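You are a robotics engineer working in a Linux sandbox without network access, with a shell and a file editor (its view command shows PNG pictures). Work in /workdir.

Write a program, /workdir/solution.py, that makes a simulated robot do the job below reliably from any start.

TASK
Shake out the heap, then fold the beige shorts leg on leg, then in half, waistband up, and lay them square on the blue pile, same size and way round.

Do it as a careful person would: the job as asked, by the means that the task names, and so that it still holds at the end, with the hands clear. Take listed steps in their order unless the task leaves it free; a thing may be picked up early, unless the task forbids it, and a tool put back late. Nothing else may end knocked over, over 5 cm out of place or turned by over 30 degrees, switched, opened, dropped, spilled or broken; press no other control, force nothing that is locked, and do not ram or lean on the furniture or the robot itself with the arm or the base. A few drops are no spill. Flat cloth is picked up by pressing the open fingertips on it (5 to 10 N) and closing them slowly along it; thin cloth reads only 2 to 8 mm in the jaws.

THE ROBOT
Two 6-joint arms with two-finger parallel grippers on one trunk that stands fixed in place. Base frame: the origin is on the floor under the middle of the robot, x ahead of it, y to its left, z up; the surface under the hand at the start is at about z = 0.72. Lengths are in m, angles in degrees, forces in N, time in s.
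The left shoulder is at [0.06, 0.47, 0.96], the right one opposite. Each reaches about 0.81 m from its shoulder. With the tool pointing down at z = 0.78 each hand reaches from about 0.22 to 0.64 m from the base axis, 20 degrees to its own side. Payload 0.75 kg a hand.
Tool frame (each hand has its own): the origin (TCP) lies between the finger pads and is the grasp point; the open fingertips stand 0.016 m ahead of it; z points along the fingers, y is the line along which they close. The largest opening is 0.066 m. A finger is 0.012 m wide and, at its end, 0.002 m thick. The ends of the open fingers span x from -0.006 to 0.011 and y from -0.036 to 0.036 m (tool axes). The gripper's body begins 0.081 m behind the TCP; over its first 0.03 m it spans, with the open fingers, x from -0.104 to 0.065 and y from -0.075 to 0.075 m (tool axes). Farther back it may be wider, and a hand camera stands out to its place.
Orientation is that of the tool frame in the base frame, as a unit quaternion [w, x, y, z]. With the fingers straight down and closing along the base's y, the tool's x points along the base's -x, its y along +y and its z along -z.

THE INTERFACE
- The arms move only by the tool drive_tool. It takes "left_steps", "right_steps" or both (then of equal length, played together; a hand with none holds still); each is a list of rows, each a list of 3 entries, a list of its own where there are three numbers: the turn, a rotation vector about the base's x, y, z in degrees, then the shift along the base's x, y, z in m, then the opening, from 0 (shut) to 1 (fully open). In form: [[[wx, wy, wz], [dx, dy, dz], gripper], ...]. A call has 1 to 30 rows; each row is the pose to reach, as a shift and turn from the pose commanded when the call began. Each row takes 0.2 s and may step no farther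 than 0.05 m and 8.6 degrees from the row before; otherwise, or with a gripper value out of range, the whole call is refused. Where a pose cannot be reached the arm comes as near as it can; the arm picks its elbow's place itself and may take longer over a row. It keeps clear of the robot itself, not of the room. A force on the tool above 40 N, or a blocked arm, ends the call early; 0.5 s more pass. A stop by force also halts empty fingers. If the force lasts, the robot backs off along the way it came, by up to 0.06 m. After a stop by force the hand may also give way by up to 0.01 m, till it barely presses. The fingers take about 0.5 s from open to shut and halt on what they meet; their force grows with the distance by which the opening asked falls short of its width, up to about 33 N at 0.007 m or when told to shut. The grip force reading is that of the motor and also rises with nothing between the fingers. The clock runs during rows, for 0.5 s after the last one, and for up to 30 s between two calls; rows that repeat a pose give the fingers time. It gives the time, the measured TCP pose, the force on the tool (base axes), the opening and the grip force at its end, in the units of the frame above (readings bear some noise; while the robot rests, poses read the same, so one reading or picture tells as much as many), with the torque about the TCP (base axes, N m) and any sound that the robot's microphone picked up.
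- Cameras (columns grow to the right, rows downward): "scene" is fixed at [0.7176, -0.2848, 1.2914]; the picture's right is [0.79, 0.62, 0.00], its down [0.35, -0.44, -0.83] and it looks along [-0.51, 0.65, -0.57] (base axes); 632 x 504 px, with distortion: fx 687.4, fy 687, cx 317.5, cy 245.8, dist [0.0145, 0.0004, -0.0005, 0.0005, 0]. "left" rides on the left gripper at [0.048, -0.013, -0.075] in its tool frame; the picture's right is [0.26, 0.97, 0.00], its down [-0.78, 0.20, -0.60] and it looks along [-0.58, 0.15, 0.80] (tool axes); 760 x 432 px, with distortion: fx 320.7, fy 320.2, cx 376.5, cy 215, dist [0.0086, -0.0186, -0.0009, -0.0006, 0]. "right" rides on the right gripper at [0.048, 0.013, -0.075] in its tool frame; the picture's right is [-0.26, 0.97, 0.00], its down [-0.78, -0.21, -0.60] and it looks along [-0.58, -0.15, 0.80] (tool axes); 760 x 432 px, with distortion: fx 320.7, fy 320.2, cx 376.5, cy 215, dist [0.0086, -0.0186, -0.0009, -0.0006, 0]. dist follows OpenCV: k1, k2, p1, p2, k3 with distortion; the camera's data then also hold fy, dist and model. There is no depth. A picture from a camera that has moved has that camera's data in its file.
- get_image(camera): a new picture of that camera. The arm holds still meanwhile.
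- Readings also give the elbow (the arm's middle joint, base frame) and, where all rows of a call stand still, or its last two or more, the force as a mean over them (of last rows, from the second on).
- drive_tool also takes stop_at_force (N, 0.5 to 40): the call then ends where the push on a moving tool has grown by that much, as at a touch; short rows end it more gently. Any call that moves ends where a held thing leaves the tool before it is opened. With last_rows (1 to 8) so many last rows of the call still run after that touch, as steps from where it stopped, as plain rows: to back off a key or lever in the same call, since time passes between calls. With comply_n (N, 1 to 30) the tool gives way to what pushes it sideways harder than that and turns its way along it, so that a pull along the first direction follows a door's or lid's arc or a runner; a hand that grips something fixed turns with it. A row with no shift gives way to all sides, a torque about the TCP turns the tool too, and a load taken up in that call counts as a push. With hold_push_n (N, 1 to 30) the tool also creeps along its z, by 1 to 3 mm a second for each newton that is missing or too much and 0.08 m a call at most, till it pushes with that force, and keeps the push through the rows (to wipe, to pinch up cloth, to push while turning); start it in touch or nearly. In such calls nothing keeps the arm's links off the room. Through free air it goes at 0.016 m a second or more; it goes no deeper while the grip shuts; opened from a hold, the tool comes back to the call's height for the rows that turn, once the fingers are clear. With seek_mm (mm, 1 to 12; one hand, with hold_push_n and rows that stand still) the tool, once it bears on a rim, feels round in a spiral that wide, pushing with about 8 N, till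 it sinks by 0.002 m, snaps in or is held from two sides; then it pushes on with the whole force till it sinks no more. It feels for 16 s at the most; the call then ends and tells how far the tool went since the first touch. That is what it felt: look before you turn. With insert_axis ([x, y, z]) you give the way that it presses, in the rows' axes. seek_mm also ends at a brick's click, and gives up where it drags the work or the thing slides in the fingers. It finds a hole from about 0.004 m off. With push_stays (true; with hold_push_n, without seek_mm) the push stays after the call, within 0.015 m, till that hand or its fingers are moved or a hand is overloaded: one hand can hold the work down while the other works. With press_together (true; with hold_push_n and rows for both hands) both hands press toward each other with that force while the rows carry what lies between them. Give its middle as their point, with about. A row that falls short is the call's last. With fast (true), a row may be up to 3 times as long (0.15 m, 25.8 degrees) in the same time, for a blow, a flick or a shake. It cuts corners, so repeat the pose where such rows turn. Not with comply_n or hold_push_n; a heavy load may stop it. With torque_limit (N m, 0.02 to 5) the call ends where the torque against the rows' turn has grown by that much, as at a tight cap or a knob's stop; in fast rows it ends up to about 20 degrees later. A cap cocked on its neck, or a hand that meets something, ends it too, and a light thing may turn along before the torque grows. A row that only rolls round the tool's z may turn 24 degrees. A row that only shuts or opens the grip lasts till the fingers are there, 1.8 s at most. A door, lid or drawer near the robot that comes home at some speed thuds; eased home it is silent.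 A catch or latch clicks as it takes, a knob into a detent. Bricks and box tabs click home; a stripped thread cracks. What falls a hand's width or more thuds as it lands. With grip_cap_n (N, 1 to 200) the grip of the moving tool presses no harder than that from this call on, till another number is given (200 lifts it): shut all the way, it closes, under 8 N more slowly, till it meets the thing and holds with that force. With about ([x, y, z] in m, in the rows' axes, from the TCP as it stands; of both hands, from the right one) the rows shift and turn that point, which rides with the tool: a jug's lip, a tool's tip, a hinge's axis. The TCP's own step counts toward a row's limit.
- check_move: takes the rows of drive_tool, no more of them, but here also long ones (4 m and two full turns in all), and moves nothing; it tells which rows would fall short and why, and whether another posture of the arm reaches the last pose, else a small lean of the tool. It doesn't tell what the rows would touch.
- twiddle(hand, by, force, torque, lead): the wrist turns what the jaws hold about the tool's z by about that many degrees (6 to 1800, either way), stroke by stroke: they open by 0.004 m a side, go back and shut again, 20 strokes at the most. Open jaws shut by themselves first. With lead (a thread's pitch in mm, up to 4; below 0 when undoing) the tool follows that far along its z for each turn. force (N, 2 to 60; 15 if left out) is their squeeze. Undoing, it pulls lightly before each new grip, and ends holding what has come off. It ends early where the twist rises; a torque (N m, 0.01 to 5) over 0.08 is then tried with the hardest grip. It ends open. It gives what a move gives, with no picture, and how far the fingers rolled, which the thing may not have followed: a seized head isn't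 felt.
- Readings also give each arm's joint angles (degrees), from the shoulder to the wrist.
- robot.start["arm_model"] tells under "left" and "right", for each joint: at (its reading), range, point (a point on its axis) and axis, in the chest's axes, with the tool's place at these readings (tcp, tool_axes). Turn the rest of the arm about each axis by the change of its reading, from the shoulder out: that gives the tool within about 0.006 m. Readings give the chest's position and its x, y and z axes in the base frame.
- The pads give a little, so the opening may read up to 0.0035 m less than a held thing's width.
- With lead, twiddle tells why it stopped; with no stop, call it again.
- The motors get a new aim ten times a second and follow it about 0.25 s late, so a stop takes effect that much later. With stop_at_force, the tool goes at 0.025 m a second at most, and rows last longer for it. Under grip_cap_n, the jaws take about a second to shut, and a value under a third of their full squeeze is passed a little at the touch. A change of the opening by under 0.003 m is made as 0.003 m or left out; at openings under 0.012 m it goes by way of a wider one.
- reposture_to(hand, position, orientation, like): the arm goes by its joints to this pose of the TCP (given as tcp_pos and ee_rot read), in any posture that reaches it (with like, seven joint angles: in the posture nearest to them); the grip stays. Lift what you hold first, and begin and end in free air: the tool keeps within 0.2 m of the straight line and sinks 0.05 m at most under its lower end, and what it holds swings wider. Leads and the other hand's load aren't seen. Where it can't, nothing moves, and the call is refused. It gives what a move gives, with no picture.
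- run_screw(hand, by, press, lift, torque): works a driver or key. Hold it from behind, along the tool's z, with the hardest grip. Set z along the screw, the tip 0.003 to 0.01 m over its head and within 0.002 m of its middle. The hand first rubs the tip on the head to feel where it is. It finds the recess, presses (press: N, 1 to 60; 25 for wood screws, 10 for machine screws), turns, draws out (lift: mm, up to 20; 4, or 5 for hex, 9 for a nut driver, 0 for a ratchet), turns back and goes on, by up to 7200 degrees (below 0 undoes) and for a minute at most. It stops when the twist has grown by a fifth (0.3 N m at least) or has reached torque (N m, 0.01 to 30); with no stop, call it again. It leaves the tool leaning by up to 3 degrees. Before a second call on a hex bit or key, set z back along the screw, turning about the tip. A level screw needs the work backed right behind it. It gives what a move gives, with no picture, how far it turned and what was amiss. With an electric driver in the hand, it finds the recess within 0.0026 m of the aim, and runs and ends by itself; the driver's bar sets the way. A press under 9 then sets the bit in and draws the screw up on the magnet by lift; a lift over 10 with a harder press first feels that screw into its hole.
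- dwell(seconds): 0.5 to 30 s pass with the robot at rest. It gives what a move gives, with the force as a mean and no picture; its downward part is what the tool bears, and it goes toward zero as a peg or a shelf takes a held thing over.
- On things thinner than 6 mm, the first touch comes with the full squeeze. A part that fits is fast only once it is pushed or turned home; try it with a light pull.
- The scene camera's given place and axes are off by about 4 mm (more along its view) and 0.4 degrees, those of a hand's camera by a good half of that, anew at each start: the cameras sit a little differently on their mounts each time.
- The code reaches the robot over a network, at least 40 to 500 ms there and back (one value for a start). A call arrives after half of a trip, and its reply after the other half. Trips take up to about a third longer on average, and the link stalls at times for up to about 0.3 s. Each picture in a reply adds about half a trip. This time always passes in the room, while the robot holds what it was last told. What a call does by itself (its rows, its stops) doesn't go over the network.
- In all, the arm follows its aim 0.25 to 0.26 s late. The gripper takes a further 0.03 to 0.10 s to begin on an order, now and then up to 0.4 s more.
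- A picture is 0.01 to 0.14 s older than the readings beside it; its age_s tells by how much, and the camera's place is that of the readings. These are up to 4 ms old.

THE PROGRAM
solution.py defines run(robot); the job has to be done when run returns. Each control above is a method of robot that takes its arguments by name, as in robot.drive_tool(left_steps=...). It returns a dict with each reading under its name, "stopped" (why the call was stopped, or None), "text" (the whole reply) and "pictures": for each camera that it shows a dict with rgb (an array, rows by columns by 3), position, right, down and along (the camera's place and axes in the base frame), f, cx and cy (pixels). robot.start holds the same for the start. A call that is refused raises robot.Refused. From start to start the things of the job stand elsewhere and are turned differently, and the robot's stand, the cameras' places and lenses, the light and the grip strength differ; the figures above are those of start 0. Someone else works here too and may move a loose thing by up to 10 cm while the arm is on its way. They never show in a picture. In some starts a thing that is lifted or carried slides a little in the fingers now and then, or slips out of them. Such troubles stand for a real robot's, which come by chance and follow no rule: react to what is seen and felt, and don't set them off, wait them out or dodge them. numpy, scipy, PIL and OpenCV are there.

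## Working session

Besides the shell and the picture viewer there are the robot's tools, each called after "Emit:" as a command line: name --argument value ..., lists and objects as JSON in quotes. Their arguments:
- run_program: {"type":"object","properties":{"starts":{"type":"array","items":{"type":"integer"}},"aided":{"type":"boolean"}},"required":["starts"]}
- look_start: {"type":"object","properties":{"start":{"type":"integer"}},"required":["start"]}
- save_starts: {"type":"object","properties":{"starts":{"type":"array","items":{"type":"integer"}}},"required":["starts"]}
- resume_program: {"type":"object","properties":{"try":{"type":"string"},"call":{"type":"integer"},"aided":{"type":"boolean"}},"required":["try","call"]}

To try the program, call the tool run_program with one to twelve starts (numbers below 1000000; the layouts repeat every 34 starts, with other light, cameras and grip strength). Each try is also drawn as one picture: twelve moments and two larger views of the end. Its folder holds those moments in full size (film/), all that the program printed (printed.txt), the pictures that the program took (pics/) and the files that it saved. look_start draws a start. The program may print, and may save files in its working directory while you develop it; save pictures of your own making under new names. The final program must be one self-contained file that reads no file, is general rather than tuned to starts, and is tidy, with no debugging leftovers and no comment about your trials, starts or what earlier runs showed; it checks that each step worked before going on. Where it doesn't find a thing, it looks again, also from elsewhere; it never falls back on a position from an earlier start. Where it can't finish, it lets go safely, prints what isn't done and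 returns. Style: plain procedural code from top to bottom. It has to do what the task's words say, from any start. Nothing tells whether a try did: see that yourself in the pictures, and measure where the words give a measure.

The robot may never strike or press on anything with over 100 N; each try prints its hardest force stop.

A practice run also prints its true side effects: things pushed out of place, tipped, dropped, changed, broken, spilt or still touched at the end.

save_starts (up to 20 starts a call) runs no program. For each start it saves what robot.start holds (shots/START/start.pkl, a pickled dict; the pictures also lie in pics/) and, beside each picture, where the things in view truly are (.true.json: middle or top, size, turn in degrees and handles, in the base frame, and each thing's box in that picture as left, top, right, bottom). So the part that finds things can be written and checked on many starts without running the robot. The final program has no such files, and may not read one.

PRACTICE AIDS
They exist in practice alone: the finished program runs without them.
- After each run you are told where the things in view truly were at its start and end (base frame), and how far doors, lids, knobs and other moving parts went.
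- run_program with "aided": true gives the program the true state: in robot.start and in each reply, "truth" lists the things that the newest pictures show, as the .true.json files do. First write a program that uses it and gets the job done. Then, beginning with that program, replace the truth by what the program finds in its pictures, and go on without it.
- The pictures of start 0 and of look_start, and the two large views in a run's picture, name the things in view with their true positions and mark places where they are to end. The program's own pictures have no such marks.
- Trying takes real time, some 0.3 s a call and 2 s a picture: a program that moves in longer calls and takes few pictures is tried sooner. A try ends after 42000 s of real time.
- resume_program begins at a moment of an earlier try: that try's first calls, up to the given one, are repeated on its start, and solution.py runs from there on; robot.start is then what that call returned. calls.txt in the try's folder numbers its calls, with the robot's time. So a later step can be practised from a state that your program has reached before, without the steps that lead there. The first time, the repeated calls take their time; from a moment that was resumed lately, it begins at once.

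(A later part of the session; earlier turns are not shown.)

```bash
cd /workdir; cat dev/d_job.py
```

```text
# ---------------------------------------------------------------- looking

def picture(h):
    reply = S['robot'].get_image(camera=h)
    record(h, reply)  # DEV
    view = make_view(h, reply['pictures'][h])
    return settle(view) if 'board' in S['fit'] else view


def rest_way(h):
    p = np.array([0.33, 0.42 * SIDE[h], 1.08])
    return way(p, radial(h, p, 15, 60 * SIDE[h]), 1, 0.12, by_joints=True)


def look_way(h, xy, height, swing=0):
    """Waypoint from which the hand's camera sees xy from above, between its fingers."""
    lean_to = azimuth(h, xy) + swing * SIDE[h]
    for lean in range(47, 100, 4):
        tool = orient(lean_to + 155 * SIDE[h], lean, lean_to)
        ray = tool.apply([-0.78, 0.13 * SIDE[h], 0.62])
        p = at(xy, TABLE) + ray * height / ray[2] - tool.apply([0.048, -0.013 * SIDE[h], -0.075])
        if reachable(h, p, tool, 0.025):
            return way(p, tool, 1, 0.12, by_joints=True)
    return look_way(h, xy, height, swing - 10) if swing > 0 else rest_way(h)


def look(targets, height, swings=(0,), parked=()):
    """Pictures from above of each hand's target."""
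    views = []
    for swing in swings:
        ways = {h: [look_way(h, xy, height, swing)] for h, xy in targets.items()}
        move({**ways, **{h: [rest_way(h)] for h in parked}}, hold=1)
        views += [picture(h) for h in targets]
    return views


def survey():
    """Looks round, calibrates the cameras and finds table, pile, heap and clutter."""
    views = [make_view(h, start) for h, start in S['robot'].start['pictures'].items()]
    for rise in (0.0, 0.1):
        for x, y, z, lean, twist in SURVEY_POSES:
            move({h: [way([x, y * SIDE[h], z + rise], radial(h, [x, y * SIDE[h]], lean, twist * SIDE[h]), 1, 0.1)]
                  for h in HANDS}, hold=1)
            views += [picture(h) for h in HANDS]
        table = guess_table(views)
        if table is None:
            continue
        S['fit']['table'] = table
        calibrate(views, (0.15, 0.08, 0.04))
        pile = find_pile(views)
        if pile is None:
            continue
        S['fit']['board'] = guess_board(views, fit_box(pile))
        calibrate(views, (0.04, 0.02))
        cloth, pile = find_cloth(views)[0], find_pile(views)
        if cloth is None or pile is None:
            continue
        S['pile'] = fit_box(pile)
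        S['middle'], S['clutter'] = cells_of(cloth).mean(0), find_clutter(views, cloth)
        S['near'] = np.sort(box_corners(S['fit']['table'])[:, 0])[:2].mean()
        S['room'] = [cells_of(S['clutter'])[:, 1].max(initial=-0.35), box_corners(S['fit']['board'])[:, 1].min()]
        note('survey', S['near'], np.array(S['room']), S['pile'], S['fit']['left'][6:].round(1), S['fit']['right'][6:].round(1))  # DEV
        return True
    return False


# ---------------------------------------------------------------- handling cloth

def touch_point(xy, tool, level):
    """Where the TCP is when the fingertips touch the level at xy."""
    axes = tool.as_matrix()
    tip = TIP_DEPTH * axes[:, 2]
    return at(xy - tip[:2], level - tip[2] - min(0.011 * axes[2, 0], -0.006 * axes[2, 0]))


def has_room(p, tool):
    """Whether the gripper's body keeps off the clutter and off the robot's own stand."""
    body = p + tool.apply([[x, y, -0.07] for x in (0, -0.11, 0.09) for y in (0, -0.08, 0.08)])
    return body[0, 0] > NEAREST and not (sample(S['clutter'], body) & (body[:, 2] < TABLE + CLUTTER_HEIGHT)).any()


def pinch_tool(h, places, yaws, leeway=30, leans=range(-36, 46, 4)):
    """The most upright tool with level fingertips that reaches the places, its pads about along one of yaws."""
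    choices = [(abs(off) * 20 / max(leeway, 1) + abs(lean) + 25 * rank, yaw + off, lean)
               for rank, yaw in enumerate(yaws) for off in range(-leeway, leeway + 1, 10) for lean in leans]
    for _, yaw, lean in sorted(choices):
        tool = orient(yaw, lean, yaw if abs(wrap(yaw - azimuth(h, places[0]))) < 90 else yaw + 180)
        touches = [touch_point(xy, tool, TABLE) for xy in places]
        if all(reachable(h, p - 0.01 * UP, tool, 0.012) and has_room(p, tool) for p in touches):
            return tool
    return None


def edge_bite(h, point, outward, yaws, depth=None, **limits):
    """A pinch over an edge: one finger pins the cloth, the other sweeps in from beside it."""
    start = point + outward * (HALF_OPENING - (depth or BITE))
    places = [start, start - outward * SWEEP]
    return places + [pinch_tool(h, places, yaws, **limits)]


def holds(hands):
    return all(0.0005 < S['reply'][h + '_width'] < 0.035 for h in hands)


def pinch(bites, cloth, level=TABLE, opening=1.0):
    """Presses the open fingertips down and closes them; a bite is where they land, where they meet, and the tool."""
    if any(tool is None for _, _, tool in bites.values()):
        note('no tool', {h: b[0].round(3) for h, b in bites.items()})  # DEV
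        return False
    touch = {h: touch_point(start, tool, level) for h, (start, _, tool) in bites.items()}
    ways = {}
    for h, (_, _, tool) in bites.items():
        back = -tool.apply(UP) if tool.apply([1, 0, 0])[2] < 0 else UP
        ways[h] = [way(touch[h] + 0.09 * back + 0.08 * UP, tool, 1, 0.11, by_joints=True), way(touch[h] + 0.09 * back)]
    if not move(ways):
        return False
    tag('hover')  # DEV
    for h in bites:
        shift = cloth_shift(picture(h), cloth, bites[h][0], level)
        if shift is None:
            return False
        touch[h][:2] += shift
    move({h: [way(touch[h] + 0.055 * UP, grip=opening), way(touch[h] + 0.025 * UP)] for h in bites})
    report('low', bites)  # DEV
    for h in bites:
        S['sent'][h] = reading(h)
    move({h: [way(touch[h] + 0.002 * UP, rows=2)] for h in bites}, hold=5, hold_push_n=PUSH, insert_axis=[0, 0, -1])
    report('press', bites)  # DEV
    for h in bites:
        S[h][0] = at(S[h][0], measured(h)[0][2] - 0.005)
        S['sent'][h] = with_errors(h, *S[h][:2], -1)
    meet = {h: S[h][0] + at(end - start, 0) for h, (start, end, _) in bites.items()}
    move({h: [way(meet[h], grip=0.15, rows=5), way(meet[h] + 0.006 * UP, grip=0)] for h in bites}, hold=1, grip_cap_n=200)
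    report('shut', bites)  # DEV
    move({h: [way(meet[h] + 0.012 * UP, grip=0), way(rows=2), way(meet[h] + 0.05 * UP, rows=2)] for h in bites},
         grip_cap_n=SQUEEZE)
    report('lift', bites)  # DEV
    if not holds(bites):
        release(bites)
        return False
    return True


def release(hands, away=np.zeros(2)):
    """Opens the fingers, and on leaving wipes what stood up between them down towards away."""
    move({h: [way(S[h][0] + at(0.012 * away, 0.002), grip=0.55), way(rows=2), way(S[h][0] + at(0.042 * away, 0.01), rows=2),
              way(S[h][0] + at(0.05 * away, 0.05)), way(S[h][0] + at(0.04 * away, 0.13), grip=1)] for h in hands},
         grip_cap_n=200)


def carry(h, tip, yaw, step=0.048, lean=0, swing=0):
    return way(*reach_pose(h, tip, yaw, lean, swing), step=step)


def dangle(tip, lean_to, step, lean=45):
    """Waypoint for the left hand; what hangs from it turns with the way that it leans."""
    return carry('left', tip, azimuth('left', tip) - 60, step, lean, lean_to - azimuth('left', tip))


def shake(hands, times):
    move({h: [way(S[h][0] - 0.1 * k * UP, step=0.12) for _ in range(times) for k in (1, 0)] for h in hands}, hold=1)
    report('shake', hands)  # DEV
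    return holds(hands)


def carry_between(span, stations):
    """Carries an edge between the hands; a station is its middle, its yaw and tilt, the row length and the lean."""
    ways = {h: [] for h in HANDS}
    for middle, yaw, tilt, step, lean in stations:
        half = Rot.from_euler('ZX', [yaw, tilt], degrees=True).apply([0, span / 2, 0])
        for h in HANDS:
            ways[h].append(carry(h, middle + SIDE[h] * half, yaw - 90 * SIDE[h], step, lean))
    move(ways)
    return holds(HANDS)


# ---------------------------------------------------------------- the job

def take_first_corner():
    """The left hand pinches the corner of the heap that looks most like one of the waistband's."""
    for attempt in range(4):
        tag('heap')  # DEV
        cloth, bare = find_cloth(look({'left': S['middle']}, 0.42 + 0.04 * attempt, (0, SWING), ['right']))
        if cloth is None:
            continue
        S['middle'] = cells_of(cloth).mean(0)
        corners = sorted(find_corners(cloth, bare), key=lambda corner: roundness(corner) + 60 * min(
            [np.linalg.norm(corner['point'] - hint) for hint in S['hints']], default=0))
        corners = dev_corner(corners, (3,) if not S['hints'] else (2, 3))  # DEV
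        for corner in corners[:2]:
            inward = unit(sum(corner['edges']))
            place = corner['point'] + inward * (0.018 + corner['blunt'])
            tool = pinch_tool('left', [place], [heading(inward)], 50)
            if tool is not None:
                if pinch({'left': [place, place + 0.003 * inward, tool]}, cloth, opening=0.72):
                    return True
                break
    return False


def take_second_corner():
    """Shakes the shorts from the left hand, lays them out, and pinches the waistband's far corner with the right."""
    x, y = max(0.32, S['near'] + 0.14), np.clip(S['room'][0] + 0.23, 0.03, 0.16)
    for lean_to in FAN_HEADINGS:
        top = max(lean_to, -90)
        move({'left': [way(S['left'][0] + 0.1 * UP), dangle([0.32, y + 0.2, 1.41], top, 0.09)],
              'right': [rest_way('right')] * 2})
        if not shake(['left'], 2):
            return False
        snap('scene', 'hang')  # DEV
        move({'left': [dangle([x - 0.02, y + 0.26, 1.37], top, 0.07), dangle([x, y + 0.14, 1.22], lean_to, 0.06),
                       dangle([x, y, 1.07], lean_to, 0.06), dangle([x + 0.02, y, 1.0], lean_to, 0.04),
                       dangle([x + 0.09, y + 0.13, 0.93], lean_to, 0.05, 30), carry('left', [x + 0.13, y + 0.23, 0.82], -120, 0.05, 15)]})
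        held, views = fingertip('left'), []
        S['hints'], S['middle'] = [held[:2]], np.array([x + 0.08, y + 0.08])
        if not holds(['left']):
            return False
        tag('fan')  # DEV
        for swing in (0, SWING):
            views += look({'right': [x + 0.07, min(y - 0.09, 0.02)]}, 0.4, [swing])
            cloth, bare = find_cloth(views)
            if cloth is None:
                continue
            found = []
            for corner in find_corners(cloth, bare):
                span, to_hand = np.linalg.norm(at(corner['point'], TABLE) - held), unit(held[:2] - corner['point'])
                corner['edges'].sort(key=lambda edge: -edge @ to_hand)
                if 0.305 < span < 0.358 and corner['edges'][0] @ to_hand > 0.55 and roundness(corner) < 4.5:
                    found.append(corner)
            found = dev_corner(sorted(found, key=roundness), (2, 3), find_corners(cloth, bare), held)  # DEV
            if found:
                corner = min(found, key=roundness)
                waist, seam = corner['edges']
                outward = unit(waist * (seam @ waist) - seam)
                if pinch({'right': edge_bite('right', corner['point'] + INSET * waist, outward, [heading(waist)])}, cloth):
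                    return holds(HANDS)
                views = []
    return False


def lay_flat():
    """Shakes the shorts by their waistband and flings them out; gives the waistband's ends and how open they lie."""
    x, y = max(0.315, S['near'] + 0.08), np.clip(S['room'][0] + 0.28, 0.04, 0.2)
    far = min(0.62, SHOULDER['right'][0] + np.sqrt(FARTHEST ** 2 - (y - WAIST_SPAN / 2 - SHOULDER['right'][1]) ** 2))
    if not (carry_between(WAIST_SPAN - 0.03, [([0.36, y, 1.0], 0, 0, 0.06, 21)])
            and carry_between(WAIST_SPAN, [([far - FLING, y, 1.29], 0, 0, 0.08, 42)]) and shake(HANDS, 3)):
        return None
    snap('scene', 'spread')  # DEV
    laid = carry_between(WAIST_SPAN, [([far, y, 1.21], 0, 0, 0.125, 63), ([far + 0.01, y, 1.0], 0, 0, 0.11, 54),
                                      ([far - 0.04, y, 0.92], 0, 0, 0.05, 42), ([0.43, y, 0.81], 0, 0, 0.048, 21),
                                      ([x + 0.03, y, 0.765], 0, 0, 0.04, 0), ([x, y, TABLE + 0.012], 0, 0, 0.03, 0)])
    S['hints'], S['middle'] = [fingertip(h)[:2] + [-0.03, 0.018 * SIDE[h]] for h in HANDS], np.array([x + 0.1, y])
    if not laid:
        return None
    release(HANDS, np.array([-0.9, 0.0]))
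    tag('flat')  # DEV
    cloth, bare = find_cloth(look({'left': [x + 0.12, y + 0.16], 'right': [x + 0.12, y - 0.16]}, 0.52))
    if cloth is None:
        return None
    left, right = S['hints'] = waist_ends(cloth, *S['hints'])
    across, down = unit(left - right), towards(heading(left - right) - 90)
    shape = [(0.0, 0.18), (0.2, 0.24), (0.4, 0.24), (0.4, -0.24), (0.2, -0.24), (0.0, -0.18)]
    covered = 1 - bare[polygon_mask([(left + right) / 2 + a * down + b * across for a, b in shape])].mean()
    note('flat', left, right, float(covered)); truth('flat')  # DEV
    return cloth, left, right, covered


def waist_bites(left, right, insets, **limits):
    across = unit(left - right)
    outward = towards(heading(across) + 90)
    return {h: edge_bite(h, end - SIDE[h] * across * insets[h], outward, [heading(-SIDE[h] * across)], **limits)
            for h, end in zip(HANDS, (left, right)) if h in insets}


def put_down():
    """Lays whatever the hands still hold on the middle of the table, and lets go."""
    x, y = max(0.36, S['near'] + 0.17), np.clip(S['room'][0] + 0.2, 0.0, 0.12)
    if holds(HANDS):
        span = np.linalg.norm(fingertip('left') - fingertip('right'))
        carry_between(span, [([x + 0.1, y + 0.05, 1.1], 0, 0, 0.07, 45), ([x - 0.03, y + 0.05, TABLE + 0.03], 0, 0, 0.05, 33)])
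    else:
        for h in HANDS:
            if holds([h]):
                tips = [x, y + 0.1 * SIDE[h], 1.15], [x, y - 0.1 * SIDE[h], 0.95], [x + 0.02, y + 0.05 * SIDE[h], TABLE + 0.06]
                move({h: [carry(h, tip, -90 * SIDE[h], 0.07) for tip in tips], OTHER[h]: [rest_way(OTHER[h])] * 3})
    held = [h for h in HANDS if holds([h])]
    if held:
        S['hints'], S['middle'] = [fingertip(h)[:2] for h in held], np.array([x + 0.04, y + 0.05])
        release(held)


def shake_out():
    """From the heap to shorts that lie open with their waistband towards the robot."""
    if not (take_first_corner() and take_second_corner()):
        return None
    for attempt in range(3):
        flat = lay_flat()
        if flat is None:
            return None
        cloth, left, right, covered = flat
        if covered > OPEN_ENOUGH and WAIST_SPAN < np.linalg.norm(left - right) < WAIST_SPAN + 0.055:
            return cloth, left, right
        if attempt == 2 or covered < 0.6 or not pinch(waist_bites(left, right, {h: INSET for h in HANDS}), cloth):
            return None


def fold_legs(cloth, left, right):
    """Lays the waistband's left end on its right one and lifts it doubled, so that leg falls on leg."""
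    across, down = unit(left - right), towards(heading(left - right) - 90)
    if not pinch({'left': edge_bite('left', left - INSET * across, -down, [heading(across)])}, cloth):
        return None
    centre, radius = (left + right) / 2, np.linalg.norm(left - right) / 2 - INSET
    arc = [(centre + across * radius * towards(a)[0] + down * (BITE + 0.02 * towards(a)[1]), 0.85 * radius * towards(a)[1], a)
           for a in range(30, 181, 30)]
    move({'left': [carry('left', at(xy, TABLE + 0.018 + rise), heading(across) - a, 0.045) for xy, rise, a in arc]})
    S['hints'] = [right]
    if not holds(['left']):
        return None
    release(['left'], -down)
    for attempt in range(3):
        tag('leg')  # DEV
        cloth, _ = find_cloth(look({'left': (centre + right) / 2 + 0.04 * down}, 0.36, parked=['right']))
        truth('leg')  # DEV
        if cloth is None:
            continue
        ends = [edge_point(cloth, end + 0.03 * down, side * across, 0.006) - 0.03 * down for end, side in ((centre, 1), (right, -1))]
        insets = {'left': INSET, 'right': STACK_INSET + np.clip((right - ends[1]) @ across, 0, 0.015)}
        note('leg', ends[0], ends[1], insets)  # DEV
        if pinch(waist_bites(*ends, insets, depth=STACK_BITE, leeway=0, leans=range(28, 46, 4)), cloth):
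            span = np.linalg.norm(fingertip('left') - fingertip('right'))
            if not dev_stack(): continue  # DEV
            return span
    return None


def fold_half(span):
    """Lets the doubled legs down on the table, hung askew so that they spread, and lays the waistband over them."""
    x = max(0.275, S['near'] + 0.06)
    y = min(np.clip(S['room'][0] + 0.16, -0.04, 0.07), S['room'][1] - 0.2) + span / 2
    skew = np.tan(np.radians(TILT))
    if not (carry_between(span, [([0.36, y, 0.95], 0, 0, 0.06, 33), ([x + 0.14, y - 0.39 * skew - SPLAY, 1.3], -TILT, TILT, 0.08, 51)])
            and shake(HANDS, 3)):
        return False
    snap('scene', 'half')  # DEV
    if not carry_between(span, [([x + 0.17, y - 0.39 * skew - SPLAY, 1.22], -TILT, TILT, 0.04, 45),
                                ([x + 0.06, y - 0.33 * skew - SPLAY, 1.14], -TILT, TILT, 0.03, 42),
                                ([x - 0.075, y - 0.15 * skew - SPLAY, 1.0], -TILT, TILT, 0.035, 36),
                                ([x - 0.05, y - 0.18 * skew, 0.935], -TILT, TILT, 0.035, 36)]):
        return False
    snap('scene', 'z')  # DEV
    if not carry_between(span, [([x + 0.06, y - 0.06 * skew, 0.92], 0, TILT / 3, 0.035, 33), ([x + 0.17, y, 0.84], 0, 0, 0.035, 33),
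                                ([x + 0.233, y, TABLE + 0.025], 0, 0, 0.03, 33)]):
        return False
    report('folded')  # DEV
    S['hints'], S['middle'] = [fingertip('right')[:2] + [0.04, -0.02]], np.array([x + 0.13, y - 0.04])
    release(HANDS, np.array([1.0, 0.0]))
    return True


def see_folded():
    tag('folded')  # DEV
    cloth, _ = find_cloth(look({'left': S['middle']}, 0.52, (0, SWING), ['right']))
    note('folded', fit_box(cloth)); truth('folded')  # DEV
    return cloth


def see_pile():
    tag('pile')  # DEV
    views = look({'left': S['pile'][:2]}, 0.56, (SWING, 0), ['right'])
    pile = find_pile(views)
    note('pile', fit_box(pile), TR.get('folded blue shorts'))  # DEV
    return pile


def draw_onto_pile(cloth, pile):
    """Draws the folded shorts up onto the pile by the corner where both folds meet."""
    tip = tip_of(cloth, 135)
    corner = np.array([edge_point(cloth, tip - [0, 0.05], towards(180))[0], edge_point(cloth, tip + [0.05, 0], towards(90))[1]])
    if not pinch({'left': dev_bite(cloth, tip, corner)}, cloth):
        return False
    start, yaw = fingertip('left')[:2], heading(S['left'][1].apply([-1, 0, 0]))
    yaw = azimuth('left', start) + wrap(yaw - azimuth('left', start))
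    ahead = heading(start - cells_of(cloth).mean(0))
    last = ahead + pile[4] + STEER
    end = box_corners(pile)[1] + turn_z(pile[4]).apply(at(start - corner, 0))[:2]
    tails = [start - TRAIL * towards(ahead), end - TRAIL * towards(last)]
    length = np.linalg.norm(tails[1] - tails[0])
    track = CubicHermiteSpline([0, length], tails, [1.3 * towards(ahead), 1.3 * towards(last)])
    ways, over = [], box_mask(pile, 0.06)
    for s in np.linspace(0, length, 19)[1:]:
        xy = track(s) + TRAIL * unit(track(s, 1))
        ways.append(carry('left', at(xy, TABLE + (LIFT if sample(over, xy) else 0.035)), yaw + heading(track(s, 1)) - ahead, 0.04))
    note('draw', corner, start, end, ahead)  # DEV
    dev_watch(ways)  # DEV
    move({'left': ways + [carry('left', at(end, TABLE + PILE_HEIGHT + 0.014), yaw + last - ahead)]})
    report('placed', ['left'])  # DEV
    release(['left'], towards(D['out'] + pile[4]))
    return True


def run(robot):
    S.update(robot=robot, reply=robot.start, hints=[], fit={'scene': np.zeros(6), 'left': np.zeros(12), 'right': np.zeros(12)})
    S['sent'] = {h: reading(h) for h in HANDS}
    for h in HANDS:
        S[h] = measured(h) + [1.0]
    dev_start()  # DEV
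    if not survey():
        print('Not done: the table, the pile or the heap was not found.')
        return
    for _ in range(2):
        flat = shake_out()
        span = flat and fold_legs(*flat)
        if span and fold_half(span):
            pile = see_pile()
            if draw_onto_pile(see_folded(), fit_box(pile)):
                dev_end(pile)  # DEV
            return
        if S['reply']['time_s'] > 85: return  # DEV
        put_down()
```

```bash
cd /workdir; cat dev/c_find.py; cat dev/devlib.py; cat dev/e10.py; cat dev/build.sh
```

```text
def find_cloth(views):
    """Where the beige cloth covers the table, and where bare table was seen."""
    kinds = np.array([top_view(view, TABLE + 0.006) for view in views])
    bare = morph((kinds == GREEN).any(0), cv2.MORPH_OPEN, 0.004)
    tan = (kinds == TAN).any(0) & ~bare & box_mask(S['fit']['table'], -0.006) & ~box_mask(S['fit']['board'], 0.008)
    found = blobs(morph(morph(tan, cv2.MORPH_CLOSE, 0.002), cv2.MORPH_OPEN, 0.002))
    warmth = np.zeros(MAP_SHAPE)
    for view, kind in zip(views, kinds):
        rgb = top_view(view, TABLE + 0.006, 'rgb') + 3.0
        warmth += (kind == TAN) * (1 - rgb[..., 2] / rgb[..., 0])
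    warmth /= np.maximum((kinds == TAN).sum(0), 1)
    found = [blob for blob in found if cells_of(blob)[:, 1].min() < S['fit']['board'][1]]
    return max(found, key=lambda blob: (warmth[blob] ** 2).sum()) if found else None, bare


def find_corners(cloth, bare):
    """The corners of the cloth's outline that stand against bare table."""
    line = outline(cloth)
    length = np.r_[0, np.cumsum(np.linalg.norm(np.diff(line[::2], axis=0), axis=1))]
    line = np.stack([np.interp(np.arange(0, length[-1], CELL), length, axis) for axis in line[::2].T], 1)
    back, ahead = unit(np.roll(line, 7, 0) - line), unit(np.roll(line, -7, 0) - line)
    opening = (heading(back.T) - heading(ahead.T)) % 360
    near_bare = morph(bare, cv2.MORPH_DILATE, 0.008)
    corners = []
    for i in np.flatnonzero(opening < 140):
        if np.roll(opening, 8 - i)[:17].argmin() != 8:
            continue
        arms = [line[(i + way_round * np.arange(3, 17)) % len(line)] for way_round in (1, -1)]
        edges = [unit(arm[7:].mean(0) - arm[:7].mean(0)) for arm in arms]
        angle = (heading(edges[1]) - heading(edges[0])) % 360
        if not 40 < angle < 135 or sample(near_bare, np.vstack(arms)).mean() < 0.8:
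            continue
        reach = np.linalg.solve(np.array([edges[0], -edges[1]]).T, arms[1].mean(0) - arms[0].mean(0))
        point = arms[0].mean(0) + reach[0] * edges[0]
        runs = []
        for way_round, edge in zip((1, -1), edges):
            rest = line[(i + way_round * np.arange(4, 120)) % len(line)] - point
            astray = np.abs(rest @ towards(heading(edge) + 90)) > 0.002 + 0.1 * np.abs(rest @ edge)
            runs.append(CELL * (4 + np.r_[astray, True].argmax()))
        ring = point + 0.045 * towards(np.arange(0, 360, 5)).T
        corners.append({'point': point, 'edges': edges, 'angle': angle, 'runs': runs,
                        'blunt': np.linalg.norm(line - point, axis=1).min(), 'crowd': sample(cloth, ring).mean()})
    return corners



def find_clutter(views, cloth):
    """What stands on the table to the right of the cloth, within reach."""
    kinds = np.array([top_view(view, TABLE + CLUTTER_HEIGHT) for view in views])
    other = np.isin(kinds, (0, BLUE, GREY_BLUE)).sum(0) > 3 * np.isin(kinds, (GREEN, TAN)).sum(0) + 1
    clutter = np.zeros(MAP_SHAPE, bool)
    for blob in blobs(morph(other & box_mask(S['fit']['table'], -0.06), cv2.MORPH_OPEN, 0.02)):
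        if cells_of(blob)[:, 1].max() < cells_of(cloth)[:, 1].mean() and cells_of(blob)[:, 0].min() < 0.7:
            clutter |= blob
    return clutter


def roundness(corner):
    """Small for the sharp square corner of a waistband, large for a fold."""
    return corner['blunt'] / 0.002 + abs(corner['angle'] - 90) / 12 + abs(corner['crowd'] - 0.26) / 0.04


def edge_point(cloth, point, outward, lane=0.012):
    """Where the cloth ends on the way outward through point."""
    along, across = np.meshgrid(np.arange(-0.07, 0.07, CELL), np.linspace(-lane, lane, 7))
    inside = sample(cloth, point + along[..., None] * outward + across[..., None] * towards(heading(outward) + 90))
    return point + outward * (along[inside].max() if inside.any() else 0.0)


def tip_of(mask, angle):
    """The point of a mask that lies farthest towards angle."""
    line = outline(mask)
    reach = line @ towards(angle)
    return line[reach > reach.max() - 0.003].mean(0)


def waist_ends(cloth, left, right):
    """The two ends of the waistband's edge, which lies towards the robot from about left to about right."""
    outward = towards(heading(left - right) + 90)
    edge = np.array([edge_point(cloth, left + (right - left) * s, outward, CELL) for s in np.linspace(0.08, 0.92, 20)])
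    fit = cv2.fitLine(np.float32(edge), cv2.DIST_L1, 0, 1e-4, 1e-4).ravel()
    along, middle = fit[:2] * np.sign(fit[:2] @ (left - right)), fit[2:]
    outward = towards(heading(along) + 90)
    ends = []
    for guess, sideways in ((left, along), (right, -along)):
        end = middle + along * ((guess - middle) @ along)
        end = edge_point(cloth, end - 0.024 * outward, sideways, 0.006) + 0.024 * outward
        ends.append(edge_point(cloth, end - 0.022 * sideways, outward) + 0.022 * sideways)
    return ends


def cloth_shift(view, cloth, point, level):
    """How far the cloth's outline near point lies from its place in the map; None if it is gone."""
    kind, centre, span = top_view(view, level + 0.008), tuple(np.round(to_cell(point))), 12
    seen = cv2.getRectSubPix(np.float32(kind == TAN) - np.isin(kind, (GREEN, BLUE, GREY_BLUE)), (49, 49), centre)
    if np.abs(seen).sum() < 200:
        return np.zeros(2)
    known = cv2.getRectSubPix(np.float32(cloth) * 2 - 1, (49 + 2 * span,) * 2, centre)
    agreement = cv2.matchTemplate(known, seen, cv2.TM_CCORR).ravel() / np.abs(seen).sum()
    shifts = (span - np.mgrid[:2 * span + 1, :2 * span + 1][::-1].reshape(2, -1).T) * CELL
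    best = np.argmax(agreement - 2.5 * np.linalg.norm(shifts, axis=1))
    note('track', np.round(shifts[best] * 1000), float(agreement[best]))  # DEV
    return shifts[best] if agreement[best] > 0.55 else None
import time,pickle,warnings
warnings.filterwarnings('ignore')
T0=time.time(); TR={}; LOG=[]; D={'tag':'survey'}
def note(*a):
    with open('log.txt','a') as f: print('[%d|%.1f]'%(time.time()-T0,S['reply']['time_s']),*[np.round(x,3).tolist() if isinstance(x,(np.ndarray,float)) else x for x in a],file=f)
def report(tag,hands=HANDS):
    r=S['reply']
    for h in hands:
        m=measured(h); note(tag,h,m[0],'err',np.round((m[0]-S[h][0])*1000).astype(int),'r',np.round(np.degrees((S[h][1].inv()*m[1]).as_rotvec()),1),'Fz',r[h+'_force'][2],'w',r[h+'_width']*1000,'g',r[h+'_grasp_force'])
def absorb(r):
    for t in r.get('truth',[]) or []:
        if t['name'].startswith('folded') and t['centre'][2]<0.745: continue
        TR[t['name']]=t
def truth(tag=''):
    t=TR.get('beige shorts')
    if t: note('  TRUTH',tag,t['own_corners'],'neck',t['neck'],'top',t['top_z'],'open',t['lies_open'],{k:v for k,v in t.items() if k not in('name','box','own_corners','neck','centre','top_z','lies_open','corners')} or '',t['corners'] if tag in('folded','end') else '')
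    return t
def tag(t): D['tag']=t
def record(h,r,tag=None):
    absorb(r)
    LOG.append(dict(h=h,tag=tag or D['tag'],truth=dict(TR),t=S['reply']['time_s'],reply={k:v for k,v in S['reply'].items() if k not in('pictures','text','truth')}))
    pickle.dump(LOG,open('log.pkl','wb'))
    pickle.dump({k:v for k,v in S.items() if k in('fit','near','room','pile','middle','hints')},open('state.pkl','wb'))
def snap(h,tag):
    r=S['robot'].get_image(camera=h); record(h,r,tag); return truth(tag) if any(t['name']=='beige shorts' for t in r.get('truth') or []) else None
def dev_start():
    robot=S['robot']
    for h in HANDS+('scene',): record(h,robot.start,'start')
    n=which(robot); D['v']=v=STARTS.index(n) if n in STARTS else 0; D['n']=n; globals().update(variant(v)); note('start',n,variant(v))
def dev_corner(corners,idx,every=None,held=None):
    t=TR.get('beige shorts')
    def miss(c): return min(np.linalg.norm(c['point']-t['own_corners'][i][:2]) for i in idx) if t else 0
    truth(D['tag'])
    for c in (corners if every is None else every)[:6]: note('   corner','*' if miss(c)<.033 else ' ',c['point'],round(c['angle']),'round',round(roundness(c),1),'runs',np.array(c['runs']),'span',0. if held is None else float(np.linalg.norm(at(c['point'],TABLE)-held)))
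    if corners and miss(corners[0])>0.033: note('VISION WRONG',corners[0]['point'])
    return [c for c in corners if miss(c)<=0.033]
STARTS=[0,1,6,8,12,14,10,21,3,5,17,27]
def variant(v): return dict(TILT=(9,15,21)[v%3],SPLAY=(0.0,0.025)[v//3%2],FLING=(0.3,0.22)[v//2%2],GRAB=('diag','side','edge','fold')[v%4],LIFT=(0.06,0.06,0.09)[v//4],STEER=(0,12,6)[v//4])
def dev_stack():
    move({h:[way(S[h][0]+0.04*UP,rows=2)] for h in HANDS}); t=snap('right','stack')
    if not t or min(t['own_corners'][2][2],t['own_corners'][3][2])>0.75: return True
    note('STACK FAILED'); move({h:[way(S[h][0]-[-0.005,0,0.07],rows=3)] for h in HANDS}); release(HANDS,towards(180)); return False
def dev_bite(cloth,tip,corner):
    D['out']={'diag':135,'side':135,'edge':90,'fold':180}[GRAB]; out=towards(D['out'])
    if GRAB=='diag': return edge_bite('left',tip,out,[45],0.042)
    if GRAB=='side':
        p=tip-0.022*out; return [p,p,pinch_tool('left',[p],[-45])]
    if GRAB=='edge': return edge_bite('left',edge_point(cloth,corner+[0.055,0],out),out,[0],0.045)
    if GRAB=='fold': return edge_bite('left',edge_point(cloth,corner-[0,0.04],out),out,[90,-90],0.042)
def dev_watch(ways):
    n=len(ways)//3
    for k in range(2):
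        move({'left':ways[:n]}); del ways[:n]; snap('scene','carry')
def dev_look(name):
    tag(name); views=look({'left':S['pile'][:2]},0.56,(SWING,0),['right']); truth('end'); tag('x'); return views
def dev_end(pile):
    box=fit_box(pile)
    for k,angle in enumerate((-135,45)):
        views=dev_look('end' if k==0 else 'check')
        kinds=np.array([top_view(v,TABLE+PILE_HEIGHT+0.008) for v in views])
        found=blobs(morph((kinds==TAN).any(0)&~np.isin(kinds,(BLUE,GREY_BLUE,GREEN)).any(0)&morph(pile,cv2.MORPH_DILATE,0.004),cv2.MORPH_OPEN,0.006))
        if not found: return
        cloth=found[0]; a=angle+box[4]; have,want=tip_of(cloth,a),tip_of(pile,a); note('fix',angle,have,want)
        if np.linalg.norm(have-want)<0.02: continue
        yaws=sorted([wrap(a+90),wrap(a-90)],key=abs)
        if pinch({'left':edge_bite('left',have,towards(a),yaws,0.04)},cloth|~morph(pile,cv2.MORPH_DILATE,0.004)&box_mask(S['fit']['board']),TABLE+PILE_HEIGHT):
            p=S['left'][0]-0.032*UP
            move({'left':[way(p),way(p+at(want-have,0),step=0.02)]},hold=1); release(['left'],towards(a))
    dev_look('check')
    tool=orient(box[4]); p=touch_point(box[:2]+turn_z(box[4]).apply([-0.03,0.03,0])[:2],tool,TABLE+PILE_HEIGHT+0.01)
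    move({'left':[way(p+0.12*UP,tool,1,0.11,by_joints=True),way(p+0.02*UP)]})
    move({'left':[way(p,rows=2)]},hold=3,hold_push_n=4,insert_axis=[0,0,-1]); report('slide0',['left'])
    move({'left':[way(p+[0.04,0,0],turn_z(20)*tool,rows=6)]},hold_push_n=4,insert_axis=[0,0,-1]); report('slide1',['left'])
    move({'left':[way(S['left'][0]+0.12*UP)]}); dev_look('check')
#!/bin/bash
cd /workdir; cat dev/a_arm.py dev/b_see.py dev/c_find.py dev/d_job.py dev/devlib.py dev/ids.py dev/$1.py > solution.py; python3 -m py_compile solution.py
```

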